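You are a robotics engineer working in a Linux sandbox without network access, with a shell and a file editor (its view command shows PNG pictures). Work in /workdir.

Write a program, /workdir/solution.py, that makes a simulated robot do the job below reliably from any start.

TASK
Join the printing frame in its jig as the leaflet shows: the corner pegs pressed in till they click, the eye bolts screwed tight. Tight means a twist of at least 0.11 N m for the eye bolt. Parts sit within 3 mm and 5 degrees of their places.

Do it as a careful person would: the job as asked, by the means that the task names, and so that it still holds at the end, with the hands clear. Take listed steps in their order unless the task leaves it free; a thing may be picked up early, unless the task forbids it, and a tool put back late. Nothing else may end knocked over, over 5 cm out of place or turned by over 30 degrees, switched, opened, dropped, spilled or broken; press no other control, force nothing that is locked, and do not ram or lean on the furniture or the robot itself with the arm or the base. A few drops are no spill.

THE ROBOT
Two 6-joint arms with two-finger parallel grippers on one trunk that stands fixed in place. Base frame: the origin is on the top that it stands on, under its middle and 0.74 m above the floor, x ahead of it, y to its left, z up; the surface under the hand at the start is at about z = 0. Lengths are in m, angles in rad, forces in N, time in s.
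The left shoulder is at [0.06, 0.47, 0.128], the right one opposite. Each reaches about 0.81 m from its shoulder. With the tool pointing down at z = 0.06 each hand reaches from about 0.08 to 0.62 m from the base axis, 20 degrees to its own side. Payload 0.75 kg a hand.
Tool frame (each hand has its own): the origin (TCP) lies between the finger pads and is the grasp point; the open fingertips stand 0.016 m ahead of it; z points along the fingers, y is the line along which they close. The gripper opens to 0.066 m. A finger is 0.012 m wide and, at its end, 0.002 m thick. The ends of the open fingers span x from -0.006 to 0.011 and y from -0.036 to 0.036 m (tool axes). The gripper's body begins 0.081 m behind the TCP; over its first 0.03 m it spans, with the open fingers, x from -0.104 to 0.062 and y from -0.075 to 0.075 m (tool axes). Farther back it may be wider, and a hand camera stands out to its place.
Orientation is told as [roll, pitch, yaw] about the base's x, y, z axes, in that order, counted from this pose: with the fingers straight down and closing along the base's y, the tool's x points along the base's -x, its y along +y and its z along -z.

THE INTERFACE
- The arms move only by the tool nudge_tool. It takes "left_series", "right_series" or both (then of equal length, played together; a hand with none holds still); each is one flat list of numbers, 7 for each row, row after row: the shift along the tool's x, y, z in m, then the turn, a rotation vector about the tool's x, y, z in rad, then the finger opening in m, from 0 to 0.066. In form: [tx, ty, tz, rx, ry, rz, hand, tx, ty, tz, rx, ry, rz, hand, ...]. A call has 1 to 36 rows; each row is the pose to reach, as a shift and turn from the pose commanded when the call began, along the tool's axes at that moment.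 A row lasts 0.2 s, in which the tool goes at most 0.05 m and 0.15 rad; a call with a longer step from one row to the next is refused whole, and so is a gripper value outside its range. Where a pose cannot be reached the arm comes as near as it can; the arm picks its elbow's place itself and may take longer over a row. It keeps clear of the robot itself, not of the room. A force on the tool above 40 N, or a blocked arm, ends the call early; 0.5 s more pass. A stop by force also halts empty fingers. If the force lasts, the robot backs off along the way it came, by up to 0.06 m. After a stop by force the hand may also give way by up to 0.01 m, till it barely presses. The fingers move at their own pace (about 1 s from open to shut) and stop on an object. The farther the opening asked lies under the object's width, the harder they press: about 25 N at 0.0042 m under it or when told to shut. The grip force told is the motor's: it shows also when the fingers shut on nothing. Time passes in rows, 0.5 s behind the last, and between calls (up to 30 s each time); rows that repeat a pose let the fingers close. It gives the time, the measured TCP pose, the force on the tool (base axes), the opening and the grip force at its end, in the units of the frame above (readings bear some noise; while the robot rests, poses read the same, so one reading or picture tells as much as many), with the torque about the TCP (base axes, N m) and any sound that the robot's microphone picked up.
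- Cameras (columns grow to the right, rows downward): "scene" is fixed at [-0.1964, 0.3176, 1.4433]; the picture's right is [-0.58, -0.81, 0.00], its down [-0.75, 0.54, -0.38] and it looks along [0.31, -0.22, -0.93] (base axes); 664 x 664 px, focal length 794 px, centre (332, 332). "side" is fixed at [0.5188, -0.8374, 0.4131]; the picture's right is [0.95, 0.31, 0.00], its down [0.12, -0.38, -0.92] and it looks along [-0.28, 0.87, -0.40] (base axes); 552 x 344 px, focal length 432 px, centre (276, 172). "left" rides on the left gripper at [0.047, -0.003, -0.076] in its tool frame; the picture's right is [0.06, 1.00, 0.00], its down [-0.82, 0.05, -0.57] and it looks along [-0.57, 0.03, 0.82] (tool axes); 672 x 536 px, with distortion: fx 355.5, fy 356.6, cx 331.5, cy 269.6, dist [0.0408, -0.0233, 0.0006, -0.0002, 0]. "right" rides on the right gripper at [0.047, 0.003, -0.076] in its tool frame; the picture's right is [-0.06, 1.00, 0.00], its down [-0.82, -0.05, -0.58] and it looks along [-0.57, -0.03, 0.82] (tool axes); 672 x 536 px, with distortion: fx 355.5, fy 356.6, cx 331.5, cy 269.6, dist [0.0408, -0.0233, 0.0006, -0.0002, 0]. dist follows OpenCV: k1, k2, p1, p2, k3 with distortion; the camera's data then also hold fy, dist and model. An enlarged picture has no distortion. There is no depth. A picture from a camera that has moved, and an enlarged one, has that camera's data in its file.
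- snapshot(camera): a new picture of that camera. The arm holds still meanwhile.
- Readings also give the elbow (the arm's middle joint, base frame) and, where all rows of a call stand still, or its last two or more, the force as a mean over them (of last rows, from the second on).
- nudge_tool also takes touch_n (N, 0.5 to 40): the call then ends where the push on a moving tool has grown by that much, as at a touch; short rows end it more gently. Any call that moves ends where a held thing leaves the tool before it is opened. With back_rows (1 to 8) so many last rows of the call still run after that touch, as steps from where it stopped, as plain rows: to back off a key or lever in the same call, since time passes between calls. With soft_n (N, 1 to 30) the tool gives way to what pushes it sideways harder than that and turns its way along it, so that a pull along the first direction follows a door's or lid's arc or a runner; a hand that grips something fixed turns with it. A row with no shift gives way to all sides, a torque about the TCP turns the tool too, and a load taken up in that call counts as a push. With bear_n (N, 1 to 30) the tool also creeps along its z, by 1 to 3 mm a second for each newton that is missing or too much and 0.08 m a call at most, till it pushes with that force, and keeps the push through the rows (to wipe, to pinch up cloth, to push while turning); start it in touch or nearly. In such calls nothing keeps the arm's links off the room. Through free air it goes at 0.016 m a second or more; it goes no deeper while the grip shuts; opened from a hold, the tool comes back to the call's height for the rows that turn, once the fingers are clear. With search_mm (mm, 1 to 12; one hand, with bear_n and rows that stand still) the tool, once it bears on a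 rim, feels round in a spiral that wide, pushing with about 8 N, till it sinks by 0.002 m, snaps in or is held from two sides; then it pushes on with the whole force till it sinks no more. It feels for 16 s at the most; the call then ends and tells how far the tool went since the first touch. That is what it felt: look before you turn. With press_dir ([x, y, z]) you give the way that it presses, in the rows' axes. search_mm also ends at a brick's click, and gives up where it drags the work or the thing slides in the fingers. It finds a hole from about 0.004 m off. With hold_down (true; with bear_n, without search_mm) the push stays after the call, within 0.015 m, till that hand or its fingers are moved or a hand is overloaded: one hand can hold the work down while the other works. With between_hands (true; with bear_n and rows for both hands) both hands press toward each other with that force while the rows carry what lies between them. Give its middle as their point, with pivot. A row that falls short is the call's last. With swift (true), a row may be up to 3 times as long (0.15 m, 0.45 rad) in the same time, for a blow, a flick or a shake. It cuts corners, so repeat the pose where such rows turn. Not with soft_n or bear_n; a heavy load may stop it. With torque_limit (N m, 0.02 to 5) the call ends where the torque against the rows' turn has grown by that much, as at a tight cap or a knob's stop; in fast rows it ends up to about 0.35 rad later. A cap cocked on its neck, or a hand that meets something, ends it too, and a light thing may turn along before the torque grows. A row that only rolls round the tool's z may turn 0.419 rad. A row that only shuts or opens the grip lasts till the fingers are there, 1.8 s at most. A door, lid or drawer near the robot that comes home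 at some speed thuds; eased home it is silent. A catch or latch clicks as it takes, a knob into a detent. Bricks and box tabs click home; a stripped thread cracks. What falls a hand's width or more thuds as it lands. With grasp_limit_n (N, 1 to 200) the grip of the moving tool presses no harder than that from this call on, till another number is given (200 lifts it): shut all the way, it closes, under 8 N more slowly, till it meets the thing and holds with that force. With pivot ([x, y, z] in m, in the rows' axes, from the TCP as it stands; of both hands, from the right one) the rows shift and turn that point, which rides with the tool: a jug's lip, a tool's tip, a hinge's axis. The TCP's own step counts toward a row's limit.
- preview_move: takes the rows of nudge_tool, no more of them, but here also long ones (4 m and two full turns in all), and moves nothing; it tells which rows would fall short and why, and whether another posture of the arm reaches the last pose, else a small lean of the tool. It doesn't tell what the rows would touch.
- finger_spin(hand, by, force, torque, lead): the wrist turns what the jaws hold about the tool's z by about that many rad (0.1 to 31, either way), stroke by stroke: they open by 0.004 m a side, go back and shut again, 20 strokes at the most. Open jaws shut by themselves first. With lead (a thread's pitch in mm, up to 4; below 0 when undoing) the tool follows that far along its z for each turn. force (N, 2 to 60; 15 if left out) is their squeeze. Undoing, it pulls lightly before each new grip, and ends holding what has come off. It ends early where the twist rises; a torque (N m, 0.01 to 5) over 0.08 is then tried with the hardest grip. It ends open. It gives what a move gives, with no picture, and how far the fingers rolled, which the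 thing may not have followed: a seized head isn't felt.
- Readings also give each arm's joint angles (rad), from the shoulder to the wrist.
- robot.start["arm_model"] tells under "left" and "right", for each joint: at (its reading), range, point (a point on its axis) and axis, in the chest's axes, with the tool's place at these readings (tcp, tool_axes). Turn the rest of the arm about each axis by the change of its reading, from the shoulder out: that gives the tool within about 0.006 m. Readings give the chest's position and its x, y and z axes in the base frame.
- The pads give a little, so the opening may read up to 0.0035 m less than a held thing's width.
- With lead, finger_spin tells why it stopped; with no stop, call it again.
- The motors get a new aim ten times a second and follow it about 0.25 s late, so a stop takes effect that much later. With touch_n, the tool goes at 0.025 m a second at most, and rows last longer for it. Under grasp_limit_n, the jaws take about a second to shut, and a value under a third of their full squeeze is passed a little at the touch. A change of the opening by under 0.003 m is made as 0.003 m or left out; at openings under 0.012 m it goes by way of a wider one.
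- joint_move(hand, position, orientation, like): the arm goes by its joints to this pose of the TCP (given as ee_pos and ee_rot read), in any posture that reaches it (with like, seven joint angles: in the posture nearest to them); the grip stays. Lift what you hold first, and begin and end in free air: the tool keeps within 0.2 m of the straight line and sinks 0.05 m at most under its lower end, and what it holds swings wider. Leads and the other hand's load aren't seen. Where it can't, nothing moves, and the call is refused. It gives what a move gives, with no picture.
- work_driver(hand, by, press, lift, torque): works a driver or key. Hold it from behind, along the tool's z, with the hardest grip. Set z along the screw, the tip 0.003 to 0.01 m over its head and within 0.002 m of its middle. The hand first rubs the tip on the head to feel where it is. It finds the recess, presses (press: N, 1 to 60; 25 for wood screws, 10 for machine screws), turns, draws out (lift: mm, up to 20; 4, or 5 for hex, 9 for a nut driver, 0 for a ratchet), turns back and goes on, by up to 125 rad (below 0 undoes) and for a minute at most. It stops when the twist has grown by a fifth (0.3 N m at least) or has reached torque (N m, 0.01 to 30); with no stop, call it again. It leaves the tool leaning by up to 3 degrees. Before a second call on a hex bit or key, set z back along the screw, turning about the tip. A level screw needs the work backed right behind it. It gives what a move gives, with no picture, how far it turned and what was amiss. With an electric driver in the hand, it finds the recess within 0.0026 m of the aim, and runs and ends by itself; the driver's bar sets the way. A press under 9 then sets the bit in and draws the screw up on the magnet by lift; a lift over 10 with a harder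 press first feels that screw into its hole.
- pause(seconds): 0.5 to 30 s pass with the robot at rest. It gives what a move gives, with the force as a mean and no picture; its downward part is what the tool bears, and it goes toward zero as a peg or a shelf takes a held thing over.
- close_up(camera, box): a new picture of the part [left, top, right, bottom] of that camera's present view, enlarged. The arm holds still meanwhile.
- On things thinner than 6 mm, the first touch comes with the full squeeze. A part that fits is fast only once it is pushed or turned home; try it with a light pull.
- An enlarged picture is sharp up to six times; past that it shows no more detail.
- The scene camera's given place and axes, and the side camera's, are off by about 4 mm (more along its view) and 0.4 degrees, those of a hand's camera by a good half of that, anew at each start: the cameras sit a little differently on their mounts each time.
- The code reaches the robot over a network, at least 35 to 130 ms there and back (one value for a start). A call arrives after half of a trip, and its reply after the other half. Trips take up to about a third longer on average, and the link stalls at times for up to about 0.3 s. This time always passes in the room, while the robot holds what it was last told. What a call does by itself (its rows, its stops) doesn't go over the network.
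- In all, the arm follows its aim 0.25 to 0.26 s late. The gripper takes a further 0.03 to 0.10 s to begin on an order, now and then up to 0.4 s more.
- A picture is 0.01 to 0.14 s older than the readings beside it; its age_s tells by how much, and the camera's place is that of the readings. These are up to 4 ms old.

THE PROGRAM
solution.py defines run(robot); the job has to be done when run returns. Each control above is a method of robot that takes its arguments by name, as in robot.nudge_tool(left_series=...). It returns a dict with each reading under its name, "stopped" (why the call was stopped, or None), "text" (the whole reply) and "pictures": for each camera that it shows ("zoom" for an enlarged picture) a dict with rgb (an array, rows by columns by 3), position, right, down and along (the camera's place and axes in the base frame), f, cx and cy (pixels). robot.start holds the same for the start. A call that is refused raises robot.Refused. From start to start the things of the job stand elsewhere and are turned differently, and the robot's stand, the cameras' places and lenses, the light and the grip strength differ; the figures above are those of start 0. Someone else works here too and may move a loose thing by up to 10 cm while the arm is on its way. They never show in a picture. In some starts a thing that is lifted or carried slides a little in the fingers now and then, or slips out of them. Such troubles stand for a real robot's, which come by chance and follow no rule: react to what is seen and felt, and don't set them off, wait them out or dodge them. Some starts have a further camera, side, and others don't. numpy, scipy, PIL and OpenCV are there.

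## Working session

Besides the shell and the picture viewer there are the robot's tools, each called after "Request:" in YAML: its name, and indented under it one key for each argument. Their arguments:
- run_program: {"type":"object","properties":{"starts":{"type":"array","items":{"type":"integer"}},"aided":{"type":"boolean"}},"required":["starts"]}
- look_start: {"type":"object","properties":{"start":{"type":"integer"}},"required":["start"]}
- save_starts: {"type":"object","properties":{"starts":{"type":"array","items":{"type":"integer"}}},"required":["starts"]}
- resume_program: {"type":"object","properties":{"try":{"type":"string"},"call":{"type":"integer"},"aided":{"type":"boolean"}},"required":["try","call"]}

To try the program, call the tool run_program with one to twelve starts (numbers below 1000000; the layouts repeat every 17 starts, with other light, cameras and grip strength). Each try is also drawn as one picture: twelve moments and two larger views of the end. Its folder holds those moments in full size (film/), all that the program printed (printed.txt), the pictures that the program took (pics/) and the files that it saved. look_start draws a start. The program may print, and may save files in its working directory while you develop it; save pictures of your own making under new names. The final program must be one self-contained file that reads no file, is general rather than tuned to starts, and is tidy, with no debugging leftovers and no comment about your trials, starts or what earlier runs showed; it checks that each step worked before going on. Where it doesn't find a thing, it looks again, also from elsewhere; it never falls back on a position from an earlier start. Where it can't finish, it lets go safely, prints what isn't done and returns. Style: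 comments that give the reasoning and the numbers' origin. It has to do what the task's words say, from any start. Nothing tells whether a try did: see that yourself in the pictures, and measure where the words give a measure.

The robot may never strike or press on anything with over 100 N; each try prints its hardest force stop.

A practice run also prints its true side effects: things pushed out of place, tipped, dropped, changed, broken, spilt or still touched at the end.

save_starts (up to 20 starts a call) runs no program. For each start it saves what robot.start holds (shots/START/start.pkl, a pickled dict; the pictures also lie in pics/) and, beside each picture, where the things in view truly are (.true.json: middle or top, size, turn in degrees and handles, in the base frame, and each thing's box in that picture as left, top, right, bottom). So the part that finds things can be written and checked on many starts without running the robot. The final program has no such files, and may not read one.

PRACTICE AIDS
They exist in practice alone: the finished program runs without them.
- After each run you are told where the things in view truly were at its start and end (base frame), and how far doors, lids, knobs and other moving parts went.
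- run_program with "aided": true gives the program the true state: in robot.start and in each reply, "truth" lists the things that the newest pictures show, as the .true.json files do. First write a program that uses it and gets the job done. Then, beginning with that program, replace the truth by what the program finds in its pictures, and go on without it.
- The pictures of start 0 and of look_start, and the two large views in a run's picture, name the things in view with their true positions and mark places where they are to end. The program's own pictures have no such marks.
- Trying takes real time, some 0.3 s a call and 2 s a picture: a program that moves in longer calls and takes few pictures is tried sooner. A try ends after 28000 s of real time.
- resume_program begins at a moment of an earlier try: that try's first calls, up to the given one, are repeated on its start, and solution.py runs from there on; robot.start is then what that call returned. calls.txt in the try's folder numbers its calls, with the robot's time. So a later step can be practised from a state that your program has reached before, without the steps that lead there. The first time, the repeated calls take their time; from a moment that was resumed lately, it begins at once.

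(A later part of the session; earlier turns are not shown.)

```bash
cd /workdir/dev; cat parts/h_arm.py parts/i_look.py
```

```text
# ---------------------------------------------------------------- moving an arm

OPEN = 0.066
HOVER = 0.045  # the hand stops this far above a thing or a place, to look
STIFFNESS = np.array([300, 260, 200, 150, 130, 40])  # N m/rad, from the joints' give under a push
FOLDED = np.array([0, -0.25, 1.85, 0, 1.55, 0])  # the hand 0.28 m out and 0.2 m up, pointing down


def above(T, height=HOVER):
    return shift(Z * height) @ T


class TrueChain:
    """The arm as it really stands in the room: the nominal chain with 18 small errors.

    These are six joint offsets, the stretch of two links, the shift and tilt of its base and of
    its fingertips. SPREAD is how large each may be; together they leave some 0.2 mm unexplained.
    """
    SPREAD = np.array([15, 7, 5, 45, 35, 45, 4, 4, 10, 10, 1.5, 5, 7, 1.2, 0.3, 1.2, 3, 3]) / 1000

    def __init__(self, chain, errors):
        self.errors, self.chain = errors, copy.copy(chain)
        self.chain.upper, self.chain.fore = chain.upper * (1 + errors[6]), chain.fore * (1 + errors[7])
        self.base = nudged(shift(chain.shoulder), np.r_[errors[8:13], 0]) @ shift(-chain.shoulder)
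        self.tip = nudged(TIP, np.r_[errors[13:], 0])

    def hand(self, q):
        return self.base @ self.chain.tool(q + self.errors[:6]) @ self.tip

    def solve(self, T):
        q = self.chain.solve(inv(self.base) @ T @ inv(self.tip))
        return None if q is None else wrap(q - self.errors[:6])


@functools.lru_cache
def hand_balls(opening):
    """Points on the fingers and balls round the gripper, its two cameras and the wrist."""
    fingers = [(x * (0.005 + 0.36 * d), way * (opening / 2 + y), -d, 0)
               for d in (0, 0.006, 0.012, 0.019, 0.027, 0.04, 0.06) for y in (0.1 * d, 0.002 + 0.45 * d)
               for x in (-1, 0, 1) for way in (1, -1)]
    body = [(0, y, -0.112, 0.03) for y in (-0.055, 0, 0.055)]
    body += [(0.045, 0, -0.108, 0.022), (-0.05, 0, -0.13, 0.03), (-0.09, 0, -0.132, 0.031),
             (0, 0, -0.16, 0.045), (0, 0, -0.215, 0.045)]
    return np.array(fingers + body)


def moved_balls(T, balls):
    return np.c_[carry(T, balls[:, :3]), balls[:, 3]]


class Arm:
    """Joint angles q are as read; poses are the fingertips' true ones in the room."""

    def __init__(self, robot, side):
        start = robot.start
        self.robot, self.side, self.room = robot, side, None
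        self.chain = Chain(start["arm_model"][side], np.array(start["chest position"]))
        self.true = TrueChain(self.chain, 0 * TrueChain.SPREAD)
        self.doubt = np.diag(TrueChain.SPREAD ** 2)
        self.inward = -np.sign(self.chain.shoulder[1])
        self.held, self.in_hand, self.held_width = None, np.eye(4), 0.0
        self.note(start)
        self.aim, self.trim, self.opening = self.q, np.zeros((2, 6)), OPEN
        self.width_bias = self.read("width") - OPEN
        view = View.of(start["pictures"][side])
        view.T = self.told_mount = inv(self.chain.tool(self.q)) @ view.T
        # The camera sits some millimetres off its told place; the fingers in its picture show where.
        fingers = fit_edges(Fingers(OPEN), TIP, [view], [0.003] * 3 + [0.004] * 3,
                            (0.01, 0.006, 0.003, 0.0015, 0.001, 0.0006))[0]
        self.mount = inv(fingers) @ view.T

    # ---- readings

    def note(self, reply):
        self.reply = reply
        T = pose(Rotation.from_euler("xyz", self.read("ee_rot")).as_matrix() @ DOWN, self.read("ee_pos"))
        coarse = self.chain.joints(self.read("joint angles"))
        fine = self.chain.solve(T, coarse)  # the pose is read more finely than the angles
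        self.q = coarse if fine is None or np.abs(fine - coarse).max() > 0.2 else fine
        return reply

    def read(self, name):
        return np.array(self.reply[f"{self.side}_{name}"])

    @property
    def hand(self):
        return self.true.hand(self.q)

    @property
    def width(self):
        return max(0.0, float(self.read("width") - self.width_bias))

    def balls(self, q, opening=None):
        """Balls that cover the hand and the arm."""
        _, joints, _ = self.chain.frames(q)
        links = np.vstack([np.linspace(joints[1], joints[2], 5)[3:], np.linspace(joints[2], joints[3], 6)])
        return np.vstack([moved_balls(self.true.hand(q), hand_balls(round(max(self.opening, self.width) if opening is None else opening, 3))),
                          np.c_[carry(self.true.base, links), np.full(len(links), 0.045)]])

    # ---- looking

    def look(self):
        """A picture from this hand. The ground in it shows where the hand truly is."""
        view = View.of(self.robot.snapshot(camera=self.side)["pictures"][self.side])
        q = self.chain.solve(view.T @ inv(self.told_mount), self.q)
        self.q = self.q if q is None else q
        view.T = self.hand @ self.mount
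        view.hide([carry(self.hand, b) for b in Fingers(self.width).bodies()], 2)
        held = [carry(self.hand @ self.in_hand, self.held.shape.corners)] if self.held else []
        # The errors drift a little with posture and load.
        self.doubt += np.diag(np.minimum(TrueChain.SPREAD / 50, 0.0004) ** 2)
        J = self.sensitivity()
        slack = 3 * np.sqrt(np.diag(J @ self.doubt @ J.T) @ (1, 1, 1, 0.02, 0.02, 0.02))
        for reach in (np.clip(slack, 0.005, 0.04), 0.02):
            bare = view.without(self.room.bodies() + held, 5)
            information = self.room.ground.locate(bare, reach)
            if information is not None:
                self.learn(bare.T, inv(information) + np.diag(np.repeat([0.0001, 0.0007], 3) ** 2))
                break
        view.T = self.hand @ self.mount
        return view

    def sensitivity(self):
        """How the camera's pose changes with each of the arm's errors."""
        chains = [TrueChain(self.chain, self.true.errors + step) for step in np.eye(len(self.doubt)) * 1e-5]
        return np.array([gap(self.hand @ self.mount, c.hand(self.q) @ self.mount) for c in chains]).T / 1e-5

    def learn(self, camera, noise):
        """Correct the arm's errors by one sighting of its camera (an iterated Kalman step)."""
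        before = self.true.errors
        for _ in range(3):
            J = self.sensitivity()
            gain = self.doubt @ J.T @ inv(J @ self.doubt @ J.T + noise)
            miss = gap(self.hand @ self.mount, camera) + J @ (self.true.errors - before)
            self.true = TrueChain(self.chain, before + gain @ miss)
        self.doubt -= gain @ J @ self.doubt

    # ---- moving

    def lead(self, q, way):
        """How far the aims must lie beyond q: by the sag under gravity and, for a joint that is to
        move (way 1 or -1), by its friction's dead band. Both were read off slow moves to and fro;
        the trim learns what differs on the day."""
        _, joints, _ = self.chain.frames(q)
        out, fore = norm((joints[3] - joints[1])[:2]), norm((joints[3] - joints[2])[:2])
        sag = np.array([0, -0.037 * out, -0.035 * fore, 0, 0, 0])
        band = np.array([0.0022, 0.005 + 0.017 * out, 0.0065, 0.0025, 0.0025, 0.002])
        return sag + self.trim[0] + way * (band + self.trim[1])

    def call(self, control, aim, options):
        try:
            self.note(control(**options))
        except self.robot.Refused as refusal:
            raise Setback(f"the {self.side} arm refuses a move: {refusal}") from None
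        self.aim = aim
        if self.reply["stopped"] or "bear_n" in options:  # then the robot has moved its own aim
            self.aim = self.q + self.lead(self.q, 0)
        if self.held and self.width < max(0.0012, self.held_width - 0.005):
            raise Setback(f"a {self.held.kind} has slipped from the fingers")
        return self.reply

    def send(self, aims, **options):
        """Send rows; they count from the pose last commanded, which is self.aim's."""
        origin, series = inv(self.chain.tool(self.aim)), []
        for aim in aims:
            step = origin @ self.chain.tool(aim)
            series += [*step[:3, 3], *rotvec(step), self.opening]
        options[f"{self.side}_series"] = [float(x) for x in series]
        return self.call(self.robot.nudge_tool, aims[-1], options)

    def reach(self, T):
        q = self.true.solve(T)
        if q is None or self.chain.margin(q) < 0.02 or np.abs(q - self.q).max() > 4:
            raise Setback(f"the {self.side} arm can't reach there")
        return q

    def follow(self, path):
        """Go through joint angles in free air. Rows end a millimetre or two off their aim."""
        aims = [q + self.lead(q, 0) for q in path]
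        for k in range(0, len(aims), 36):
            self.send(aims[k:k + 36])
            self.unhindered()

    def unhindered(self):
        if self.reply["stopped"]:
            raise Setback(f"the {self.side} arm was stopped: {self.reply['stopped']}")

    def step(self, T, free=True, push=0.0):
        """A short move by the joints, which repeats to 0.5 mm. A joint that is nearly right is
        aimed at the middle of its dead band, where it rests. Misses in free air teach the trim.

        To push down at T (N), each joint is aimed on by as much as it will give under that load.
        """
        goal = self.reach(T)
        tool, joints, axes = self.chain.frames(goal)
        goal -= push * np.cross(axes, tool[:3, 3] - joints)[:, 2] / STIFFNESS
        way = np.sign(goal - self.q) * (np.abs(goal - self.q) > (0.0008, 0.0012, 0.0015, 0.002, 0.002, 0.002))
        aim = goal + self.lead(goal, way)
        tool = self.chain.tool(aim)
        self.call(self.robot.joint_move, aim, dict(
            hand=self.side, position=tool[:3, 3].tolist(), like=np.insert(aim * self.chain.sign, 2, 0).tolist(),
            orientation=Rotation.from_matrix(tool[:3, :3] @ DOWN).as_euler("xyz").tolist()))
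        if free:
            self.unhindered()
            self.trim += np.clip(goal - self.q, -0.008, 0.008) * np.array([0.3 * way ** 2, 0.07 * way])

    def settle(self, T, within=0.0004):
        """Step to T until the readings agree. Sideways errors count most."""
        for _ in range(7):
            self.step(T)
            if norm(gap(self.hand, T) * (1, 1, 0.4, 0.02, 0.02, 0.08)) < within:
                break

    def grip(self, opening, **options):
        self.opening = float(np.clip(opening, 0, OPEN))
        self.send([self.aim] * 2, **options)
        return self.width

    def hold(self, thing, in_hand):
        self.held, self.in_hand, self.held_width = thing, in_hand, self.width

    def sweep(self, goal, lift=0.0, pull=0.0):
        """Joint angles on the way to goal, eased, and raised and drawn in along the middle."""
        t = np.linspace(0, 1, 41)[:, None]
        bulge = lift * np.array([0, -1, 0, 0, 1, 0]) + pull * np.array([0, -1, 1.1, 0, -0.1, 0])
        path = self.q + (goal - self.q) * t * t * (3 - 2 * t) + bulge * (1 - (2 * t - 1) ** 4)
        tools = [self.chain.tool(q) for q in path]
        steps = np.array([gap(a, b) for a, b in zip(tools, tools[1:])])
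        # At the fastest, a row goes 0.036 m or 0.11 rad, well within the limits.
        rows = np.r_[0, np.cumsum(np.max([norm(steps[:, :3], axis=1) / 0.036, norm(steps[:, 3:], axis=1) / 0.11,
                                          np.abs(np.diff(path, axis=0)).max(1) / 0.15], 0))]
        pace = np.convolve(np.ones(int(rows[-1]) + 1), np.ones(4))
        at = np.cumsum(pace) / pace.sum() * rows[-1]
        return np.array([np.interp(at, rows, column) for column in path.T]).T

    def sweep_balls(self, path):
        """For each point of the path, the balls of the arm and of what it holds."""
        load = self.held.shape.balls if self.held else np.zeros((0, 4))
        return np.array([np.vstack([self.balls(q), moved_balls(self.true.hand(q) @ self.in_hand, load)])
                         for q in path])

    def route(self, goal):
        """The lowest path to those joint angles that keeps 15 mm from everything, less near its
        ends; failing that, one that keeps 5 mm."""
        ways = sorted(itertools.product((0.02, 0.06, 0.12, 0.2, 0.35), (0, 0.15, -0.15, 0.35, -0.35, 0.6)),
                      key=lambda way: 4 * way[0] + abs(way[1]))
        tight = min(0, self.room.clearance(self.sweep_balls([self.q])[0]) - 0.001)
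        for margin, (lift, pull) in itertools.product((0.015, 0.005), ways):
            path = np.vstack([self.q, self.sweep(goal, lift, pull)])
            balls = self.sweep_balls([path[-1], *path, *(path[1:] + path[:-1]) / 2])
            ahead, behind = (norm(balls[..., :3] - end[:, :3], axis=-1) for end in balls[:2])
            balls[..., 3] += np.minimum(margin, np.minimum(ahead / 8, tight + behind / 8))
            if self.chain.margin(path) > 0.02 and self.room.clearance(balls.reshape(-1, 4)) > 0:
                return path[1:]
        raise Setback(f"the {self.side} arm finds no clear way")

    def travel(self, T):
        goal = self.true.solve(T)
        if goal is None:
            raise Setback(f"the {self.side} arm can't reach there")
        self.follow(self.route(goal))
        self.step(T)

    def ease(self, T):
        """How much leeway the joints have at the pose T; below 0 it can't be used.

        A straight elbow (0.2 rad) and a straight wrist can't be steered finely.
        """
        q = self.true.solve(T)
        return -1.0 if q is None else min(self.chain.margin(q) - 0.08, q[2] - 0.45, q[4] - 0.3)

    def fold(self, waist=0.0):
        """Draw the hand up and in, then swing it; at 0 it is out of the other arm's reach."""
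        for angle in (self.q[0], waist):
            if np.abs(self.q - np.r_[angle, FOLDED[1:]]).max() > 0.1:
                self.follow(self.sweep(np.r_[angle, FOLDED[1:]], 0.05 * (angle != waist)))

    def lower(self, T, pace=0.003):
        """Go straight down to T in steps, or until something holds the hand up; a step then
        presses with 10 to 20 N. Gives how far above T the hand has stayed."""
        height = self.hand[2, 3] - T[2, 3]
        for aimed in np.linspace(height, 0, 2 + int(max(height, 0) / pace))[1:]:
            self.step(shift(Z * aimed) @ T, free=False)
            height = self.hand[2, 3] - T[2, 3]
            if self.read("force")[2] > max(2.5, 12 - 3000 * (height - aimed)):
                break
        return height

    def push(self, T, force):
        """Push down from where the hand has got to; gives how far above T it is then."""
        self.step(above(T, self.hand[2, 3] - T[2, 3]), False, force)
        return self.hand[2, 3] - T[2, 3]

    def bear(self, force, **options):
        down = -Z @ self.chain.tool(self.aim)[:3, :3]
        return self.send([self.aim] * 3, bear_n=force, press_dir=down.tolist(), **options)

    def rise(self, by):
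        self.step(shift(Z * by) @ self.hand, free=False)


# ---------------------------------------------------------------- looking about

def upright(spot, yaw, tilt=0.0, lean=0.0):
    """A hand's pose. At yaw 0 its camera is toward the robot; tilt lowers the camera's side."""
    return pose(turn(Z * yaw) @ DOWN @ turn(-Y * tilt) @ turn(X * lean), spot)


class Lookout:
    """Keeps track of the things, with the scene camera and both hands."""

    def __init__(self, robot):
        self.robot, self.whole = robot, View.of(robot.start["pictures"]["scene"])
        self.arms = [Arm(robot, side) for side in ("left", "right")]
        self.room = Room([arm.chain.shoulder for arm in self.arms])
        for arm in self.arms:
            arm.room = self.room
            arm.rise(0)  # from here on its aim is known

    def use(self, arm):
        """Only one arm is over the work at a time."""
        for other in self.arms:
            if other is not arm:
                other.fold()

    def scene(self, box, margin):
        """A part of the scene camera's view, enlarged, with the arms and that margin blanked out."""
        view = View.of(self.robot.close_up(camera="scene", box=box.tolist())["pictures"]["zoom"])
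        view.T[:3, 3] = self.whole.eye
        for arm in self.arms:
            balls = arm.balls(arm.q)
            view.hide([ball[:3] + circle(10) * (1.1 * ball[3] + margin) for ball in balls if ball[3]])
            view.hide([carry(arm.hand, body) for body in Fingers(arm.width).bodies()],
                      int(margin * view.scale(arm.hand[:3, 3])))
        return view

    def views(self, arm, thing):
        """The thing as the hand's camera and the scene camera see it; each mends the other's
        poor sense of depth. A box of 112 pixels is enlarged six times."""
        size = self.whole.hidden.shape[::-1]
        half = max(56, (thing.shape.radius + 0.02) * self.whole.scale(thing.middle))
        centre = np.clip(self.whole.project(thing.middle), half, np.subtract(size, half))
        return [self.room.sight(view, thing)
                for view in (arm.look(), self.scene(np.r_[centre - half, centre + half], 0.0015))]

    def survey(self):
        """A plan of the whole bench at 0.6 mm a pixel, from nine enlarged pictures.

        Meanwhile the arms swing back behind the bench's edge, inward since a wall may be near.
        """
        for arm in self.arms:
            arm.fold(2.7 * arm.inward)
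            arm.follow(arm.sweep(np.array([2.7 * arm.inward, 0.2, 1.3, 0, 1.6, 0])))
        plan = plan_view(self.whole.eye, (-0.06, -0.8), (0.8, 0.86), 0.0006)
        size = np.tile(self.whole.hidden.shape[::-1], 2)
        for corner in itertools.product((0, 0.328, 0.655), repeat=2):
            paste(plan, self.scene(np.r_[corner, np.add(corner, 0.345)] * size, 0.022))
        for arm in self.arms:
            arm.fold()
        return plan

    def recount(self):
        """Find all loose things anew, since one has moved."""
        plan, room = self.survey(), self.room
        for thing in [thing for thing in room.things if not thing.mounted]:
            T, merit, _ = thing.shape.fit(thing.T, [room.sight(plan, thing)], thing.slack)
            if merit < 0.8 * min(1, thing.merit) or norm(carry(T, thing.shape.middle) - thing.middle) > 0.003:
                room.things.remove(thing)
        room.adopt(room.spot(plan))

    def calibrate(self, arm):
        """A few looks at the ground with the wrist set differently tell an arm's errors apart."""
        self.use(arm)
        waist = heading(self.room.jig.middle - arm.chain.shoulder)
        for out, swing_by, yaw, tilt in ((0.36, 0, 0, 0), (0.3, 0.3, 1.4, -0.5), (0.45, 0.2, -0.6, 0.3)):
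            angle = waist + swing_by * arm.inward
            spot = arm.chain.shoulder * (1, 1, 0) + turn(Z * angle) @ (out, 0, 0.1)
            arm.travel(upright(spot, angle + yaw * arm.inward, tilt))
            arm.look()
```

```bash
cd /workdir/dev; cat parts/j_plan.py parts/k_handle.py
```

```text
# ---------------------------------------------------------------- planning a move

SWUNG = 0.45  # at this angle to the fingers a held bolt's tip shows past its collar
Hold = collections.namedtuple("Hold", "cost arm grasp width opening goal release")


def tilt_of(T):
    return between(T[:3, 2], -Z)


def swing_angle(in_hand):
    """How far a held bolt points away from the fingers' line, about their closing line."""
    return np.arctan2(-in_hand[0, 2], -in_hand[2, 2])


def swung(in_hand, angle=SWUNG):
    """The held bolt turned to that angle about the two spots that the fingers pinch."""
    in_hand = in_hand @ flat(0, 0, EyeBolt.HEAD, np.pi * (in_hand[1, 0] < 0))
    return in_hand @ pose(turn(X * (angle - swing_angle(in_hand)))) @ shift(-Z * EyeBolt.HEAD)


class Planner:
    """Chooses the arm, the grasp and, where no one grasp serves at both ends, a stopover.

    A grasp is the hand's pose in the thing's axes. The wrist can't lie flat on the bench, so a
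    peg or bolt is stood up by taking it with the hand tilted one way and tilting it the other.
    """

    def __init__(self, room, arms, thing):
        self.room, self.arms, self.thing, self.shape = room, arms, thing, thing.shape

    def grasps(self, T):
        """(cost, grasp, width) for the thing resting at T."""
        if self.thing.kind not in SMALL:
            for along, yaw, tilt in itertools.product((0, 0.02, -0.02, 0.04, -0.04), (0, np.pi),
                                                      (0, 0.25, -0.25, 0.5, -0.5)):
                yield 12 * abs(along), upright((along, 0, 0.009), yaw, tilt), WIDTH
            return
        floor = carry(T, self.shape.corners)[:, 2].min()
        turns = rad(range(0, 360, 30 if abs(T[2, 2]) > 0.9 else 180))
        for (along, askew, width, cost), yaw, tilt in itertools.product(self.shape.SITES, turns, self.shape.TILTS):
            H = upright(carry(T, Z * along), heading(T[:3, 2]) + askew + yaw, tilt)
            # The fingertips pass its axis as far as their lower corner allows, or just barely.
            depth = (H[2, 3] - floor - 0.0018 - 0.005 * abs(np.sin(tilt))) / np.cos(tilt)
            yield cost, inv(T) @ H @ shift(Z * min(depth, 0.002 if askew > 1 else 0.005)), width
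            if depth > 0.003 and abs(tilt) < 0.4:
                yield cost + 1, inv(T) @ H @ shift(Z * 0.001), width

    def final_grasp(self, hold, goal):
        """A bolt that is to stand will be swung in line with the fingers. For that they must hold
        the rim of its eye squarely, 3 mm from their ends or more; else None."""
        if self.thing.kind != "bolt" or goal[2, 2] < 0.9 or hold.arm.held:
            return hold.grasp
        eye = carry(inv(hold.grasp), Z * self.shape.HEAD)
        if abs(hold.grasp[2, 1]) < 0.05 and norm(eye + 0.005 * Z) < 0.002:
            return inv(swung(inv(hold.grasp)))

    def strain(self, arm, H):
        """How awkward a pose of the hand is; infinite where it can't be had."""
        ease = min(arm.ease(H), arm.ease(above(H))) if tilt_of(H) < 1.08 else -1
        return np.inf if ease < 0 else tilt_of(H) ** 2 + 1.5 * max(0, 0.3 - ease)

    def opening(self, hold, T, gaps):
        """The widest opening that has room at T, of those that leave these gaps a side; or None."""
        for opening in hold.width + 2 * np.array(gaps):
            low, high = (hold.arm.balls(hold.arm.true.solve(at @ hold.grasp), opening) for at in (T, above(T)))
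            if self.room.clearance(np.vstack([low, high + (0, 0, 0, 0.004)]), [self.thing]) > 0.001:
                return opening

    def takes(self, T, choices):
        """Those of the holds in choices that can take the thing at T, with their openings."""
        for hold in choices:
            cost = hold.cost + self.strain(hold.arm, T @ hold.grasp)
            opening = cost < np.inf and self.opening(hold, T, (0.007, 0.004, 0.002))
            if opening:
                yield hold._replace(cost=cost + 0.002 / (opening - hold.width), opening=opening)

    def leaves(self, goals, choices):
        """Those that can leave it at one of the goals, each with the goal that suits it best."""
        for hold in choices:
            grasp = self.final_grasp(hold, goals[0])
            costs = [] if grasp is None else [self.strain(hold.arm, goal @ grasp) for goal in goals]
            for k in np.argsort(costs)[:np.isfinite(costs).sum()]:
                release = self.opening(hold._replace(grasp=grasp), goals[k], (0.005, 0.003))
                if release:
                    yield hold._replace(cost=hold.cost + costs[k] + 0.5 * norm(gap(hold.grasp, grasp)[3:]),
                                        goal=goals[k], release=release)
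                    break

    def holds(self, T):
        return [Hold(cost, arm, grasp, width, 0, None, 0)
                for cost, grasp, width in self.grasps(T) for arm in self.arms]

    def direct(self, goals):
        """The best hold that takes the thing to one of the goals, or None."""
        holds = self.takes(self.thing.T, self.holds(self.thing.T))
        return min(self.leaves(goals, holds), key=lambda hold: hold.cost, default=None)

    def vacant(self, T):
        """Whether the thing would lie flat at T, and apart from the others."""
        balls = moved_balls(T, self.shape.balls)
        outside = self.room.ground.board_distance(balls[:, :3])
        # Only a bar may stop over on the jig, in the lane between the long bars' places.
        lane = np.abs(carry(inv(self.room.jig.T), balls[:, :3])[:, 1]).max() < 0.04
        if outside.min() < 0.015 and not (lane and outside.max() < 0.01 and self.thing.kind not in SMALL):
            return False
        return self.room.clearance(balls, [self.thing, self.room.jig], floor=-1) > 0.015

    def stopover(self, firsts, resting, goals=None):
        """The best of the holds in firsts that lays the thing down, turned like resting, on a
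        spot from which it could be taken on to one of the goals; or None."""
        level = self.shape.at_rest()
        legs = [(list(firsts), resting)]
        if goals is not None:
            legs.append((list(self.leaves(goals, self.holds(level))), level))
        grid = ground_grid((0.07, self.room.low[1] + 0.1), (0.5, self.room.high[1] - 0.1), 0.02)
        spots = np.array([flat(x, y, self.room.ground.height((x, y, 0)), 0) for x, y, _ in grid.reshape(-1, 3)])
        spots = np.concatenate([spots @ flat(0, 0, 0, yaw) for yaw in rad(range(0, 360, 15))])
        # A quick first ranking: the wrist is at ease 0.25 to 0.53 m from the shoulder.
        rank = 0.3 * norm(spots[:, :3, 3] - self.thing.middle, axis=1)
        for holds, T in legs:
            costs = [np.full(len(spots), np.inf)]
            for hold in holds:
                wrist = (spots @ (T @ hold.grasp @ (0, 0, -0.22, 1)))[:, :3] - hold.arm.chain.shoulder
                excess = np.maximum(np.abs(norm(wrist, axis=1) - 0.39) - 0.14, 0)
                costs.append(np.where(excess < 0.06, hold.cost + tilt_of(T @ hold.grasp) ** 2 + 8 * excess, np.inf))
            rank += np.min(costs, 0)
        found = []
        for spot in spots[np.argsort(rank)[:np.isfinite(rank).sum()]]:
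            if self.vacant(spot @ level):
                onward = [min((h.cost for h in self.takes(spot @ T, holds)), default=np.inf) for holds, T in legs[1:]]
                if sum(onward) < np.inf:
                    best = sorted(self.leaves([spot @ resting], legs[0][0]), key=lambda hold: hold.cost)[:1]
                    found += [hold._replace(cost=hold.cost + sum(onward)) for hold in best]
            if len(found) == 4:
                break
        return min(found, key=lambda hold: hold.cost, default=None)

    def resting(self, T):
        """The pose T brought to the origin and down to the ground, heading along x."""
        if self.thing.kind != "bolt":
            return self.shape.at_rest()
        T = pose(turn(-Z * heading(T[:3, 2])) @ T[:3, :3]) @ shift(-Z * self.shape.HEAD)
        return above(T, -carry(T, self.shape.corners)[:, 2].min())

    def by_stopover(self, goals):
        T = self.thing.T
        return self.stopover(self.takes(T, self.holds(T)), self.resting(T), goals)


# ---------------------------------------------------------------- handling a thing

class Handler(Lookout):
    def examine(self, arm, thing):
        """Look at a thing that rests, and correct its pose."""
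        views, shape, slack = self.views(arm, thing), thing.shape, thing.slack
        T, merit, _ = shape.fit(thing.T, views, slack)
        if merit < 0.9 and thing.kind in SMALL and not thing.mounted:
            T, merit = shape.find(views, carry(thing.T, Z * shape.HEAD), True)
        if merit < 0.8:
            raise Setback(f"a {thing.kind} isn't where it was")
        if thing.kind in SMALL:
            views += thing.views * int(norm(carry(T, shape.middle) - thing.middle) < 0.003)
            T = max((shape.fit(start, views, slack) for start in shape.likenesses(T)),
                    key=lambda fit: fit[1] + shape.fit_held(fit[0], views, slack / 3)[1])[0]
        thing.T = T

    def take(self, thing, plan):
        """Pick the thing up by the hold that plan() chooses, and lift it."""
        for _ in range(3):
            hold, before = plan(), thing.T
            if hold is None:
                raise Setback(f"there is no way to move a {thing.kind}")
            arm = hold.arm
            self.use(arm)
            arm.opening = hold.opening
            arm.travel(above(thing.T @ hold.grasp))
            self.examine(arm, thing)
            if thing.kind == "peg":  # its roll means nothing, so the grasp keeps the old one
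                thing.T = pose(swing(before[:3, 2], thing.T[:3, 2]) @ before[:3, :3], thing.T[:3, 3])
            if np.abs(gap(before @ hold.grasp, thing.T @ hold.grasp) / np.repeat([0.003, 0.15], 3)).max() < 1:
                break
        else:
            raise Setback(f"a {thing.kind} won't lie still")
        H = thing.T @ hold.grasp
        if thing.kind in SMALL:  # keep the planned tilt, which has room
            H[:3, :3] = turn(Z * gap(before, thing.T)[5]) @ (before @ hold.grasp)[:3, :3]
        arm.step(above(H, 0.025))
        arm.settle(above(H, 0.019), 0.001)
        if arm.lower(above(H, 0.003), 0.006) > 0.004:
            raise Setback(f"something is in the way beside a {thing.kind}")
        arm.settle(H)
        width = arm.grip(0)
        if abs(width - hold.width) > 0.0035:
            arm.grip(hold.opening)
            raise Setback(f"the fingers missed a {thing.kind}")
        arm.hold(thing, inv(arm.hand) @ thing.T)
        arm.in_hand[1, 3] -= (arm.in_hand @ hold.grasp)[1, 3]  # the fingers centre it
        self.room.things.remove(thing)
        thing.views = []
        arm.rise(0.012)
        arm.step(above(H))
        return hold

    def check_hold(self, arm):
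        """See how the held thing sits now: it may have slid down or tipped between the fingers."""
        thing, shape = arm.held, arm.held.shape
        thing.T = arm.hand @ arm.in_hand
        views = self.views(arm, thing)
        H, fits = arm.hand, []
        axes, lever = H[:3, :3].T, thing.middle - H[:3, 3]
        basis = np.block([[axes, 0 * axes], [np.cross(axes, lever), axes]]).T * shape.GRIPPED
        for tip, drop in itertools.product((0, 0.07, -0.07, 0.15, -0.15, 0.25, -0.25), (0, 0.004, 0.008)):
            start = above(H, -drop) @ pose(turn(Y * tip * (1 + (thing.kind in SMALL)))) @ arm.in_hand
            fits.append(shape.fit_held(start, views, basis))
            if fits[0][1] > (0.95 if thing.kind == "peg" else 1.4):
                break
        for _ in range(2):
            fits = [shape.fit_held(T, views, basis) for T in shape.likenesses(best_of(fits)[0])]
        thing.T, thing.merit, _ = best_of(fits)
        arm.in_hand = inv(H) @ thing.T

    def bring(self, hold, goals):
        """Carry the held thing over its goal, the right way up even if it has tipped in the hand;
        another of the goals may then suit better. Gives the hold as it is in the end."""
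        arm, planner = hold.arm, Planner(self.room, self.arms, hold.arm.held)
        for _ in range(3):
            arm.travel(above(hold.goal @ inv(arm.in_hand)))
            self.check_hold(arm)
            hold = hold._replace(grasp=inv(arm.in_hand))
            if between(arm.held.T[:3, 2], hold.goal[:3, 2]) < 0.08 and arm.ease(hold.goal @ hold.grasp) > -0.05:
                return hold
            hold = next(planner.leaves(goals, [hold]), None)
            if hold is None:
                break
        raise Setback(f"a {arm.held.kind} has tipped in the fingers")

    def insert(self, arm, goal, depth):
        """Lower a held peg or bolt by depth into its hole. A peg that is caught on the rim feels
        round for it, and again for the lower bar's, which draws the two holes into line."""
        for _ in range(3):
            H = goal @ inv(arm.in_hand)
            if norm(gap(arm.hand, H)[3:]) > 0.15:
                break
            arm.step(above(H, depth + 0.007))
            arm.settle(above(H, depth + 0.003), 0.0006)
            arm.lower(H)
            for _ in range(4 * (arm.held.kind == "peg")):
                if arm.hand[2, 3] - H[2, 3] > 0.0015:
                    arm.bear(6, search_mm=4)
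            if arm.hand[2, 3] - H[2, 3] < depth - 0.004:
                return
            arm.step(above(H, depth + 0.008), free=False)
            self.check_hold(arm)
        raise Setback(f"a {arm.held.kind} won't go into its hole")

    def seat_bar(self, arm, goal):
        """Lower a bar between the jig's stops, which leave it a millimetre all round.

        Where one end catches, the bar tips in the fingers; it is then eased toward its low end,
        and the caught end is tried to either side. Pressed down, it comes level by itself.
        """
        R, place = (goal @ inv(arm.in_hand))[:3, :3], goal

        def hand_at(T):
            return pose(T[:3, :3] @ goal[:3, :3].T @ R, (T @ inv(arm.in_hand))[:3, 3])

        arm.step(above(hand_at(goal), STOP - BOARD + 0.008))
        arm.settle(above(hand_at(goal), STOP - BOARD + 0.003), 0.0006)
        for aside in np.array([0, 1, -1, 2, -2, 0, 1, -1, 3, -3, 0]) * 0.0008:
            left = arm.lower(above(hand_at(place), -0.001))
            self.check_hold(arm)
            slope = arm.held.T[2, 0]
            if arm.held.T[2, 3] - goal[2, 3] < 0.003 and abs(slope) < 0.025:
                return
            high = np.sign(slope) * (abs(slope) > 0.025)  # which end is up
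            place = goal @ flat(-0.0012 * high, aside / (1 + abs(high)), 0, high * aside / 0.18)
            arm.step(above(hand_at(place), left + 0.003), free=False)
        raise Setback(f"a {arm.held.kind} won't go into the jig")

    def let_go(self, arm, opening):
        thing, arm.held = arm.held, None
        thing.T = arm.hand @ arm.in_hand
        self.room.things.append(thing)
        arm.grip(opening)
        H = arm.hand
        for height in (0.008, 0.02, HOVER):
            arm.step(above(H, height), free=False)

    def lay_down(self, hold, check=True):
        arm, thing = hold.arm, hold.arm.held
        H = hold.goal @ hold.grasp
        arm.travel(above(H))
        arm.step(above(H, 0.02))
        arm.lower(H, 0.004)
        self.let_go(arm, hold.release)
        thing.T = hold.goal
        if check:
            self.examine(arm, thing)

    def fetch(self, thing, goals):
        """Take the thing by a hold that serves at one of the goals, after stopovers if need be."""
        planner = Planner(self.room, self.arms, thing)
        for _ in range(4):
            hold = self.take(thing, lambda: planner.direct(goals) or planner.by_stopover(goals))
            if any(hold.goal is goal for goal in goals):
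                return hold
            self.lay_down(hold)
        raise Setback(f"a {thing.kind} can't be brought to its place")

    def put_aside(self, arm):
        """Get the hand up and clear; what it still holds is laid down, as level as can be."""
        thing, arm.held = arm.held, None
        if thing is None or arm.grip(0) < 0.0015:
            thing = None
            arm.grip(max(arm.opening, arm.width + 0.006))
        for _ in range(6):
            if arm.hand[2, 3] < 0.08 and arm.ease(above(arm.hand, 0.015)) > -0.07:
                arm.rise(0.015)
        if thing:
            arm.hold(thing, arm.in_hand)
            self.check_hold(arm)
            along = 2 if thing.kind in SMALL else 0
            T = min((upright((0, 0, 0), 0, tilt) @ arm.in_hand for tilt in np.linspace(-0.6, 0.5, 23)),
                    key=lambda T: abs(T[2, along]))
            T = pose(turn(-Z * heading(T[:3, along])) @ T[:3, :3]) @ shift(-thing.shape.middle)
            lowest = min(carry(T, thing.shape.corners)[:, 2].min(), (T @ inv(arm.in_hand))[2, 3] - 0.005)
            hold = Hold(0, arm, inv(arm.in_hand), arm.width + 0.002, 0, None, 0)
            hold = Planner(self.room, self.arms, thing).stopover([hold], above(T, -lowest))
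            if hold is None:
                raise Setback(f"there is no room to lay a {thing.kind} down")
            self.lay_down(hold, check=False)

    def recover(self):
        for arm in sorted(self.arms, key=lambda arm: arm.hand[2, 3]):
            self.put_aside(arm)
        self.recount()

    def retire(self):
        """End with the hands empty, open and clear of everything."""
        for arm in sorted(self.arms, key=lambda arm: arm.hand[2, 3]):
            try:
                self.put_aside(arm)
                arm.fold()
            except Setback as setback:
                print(f"Setback: {setback}.")
```

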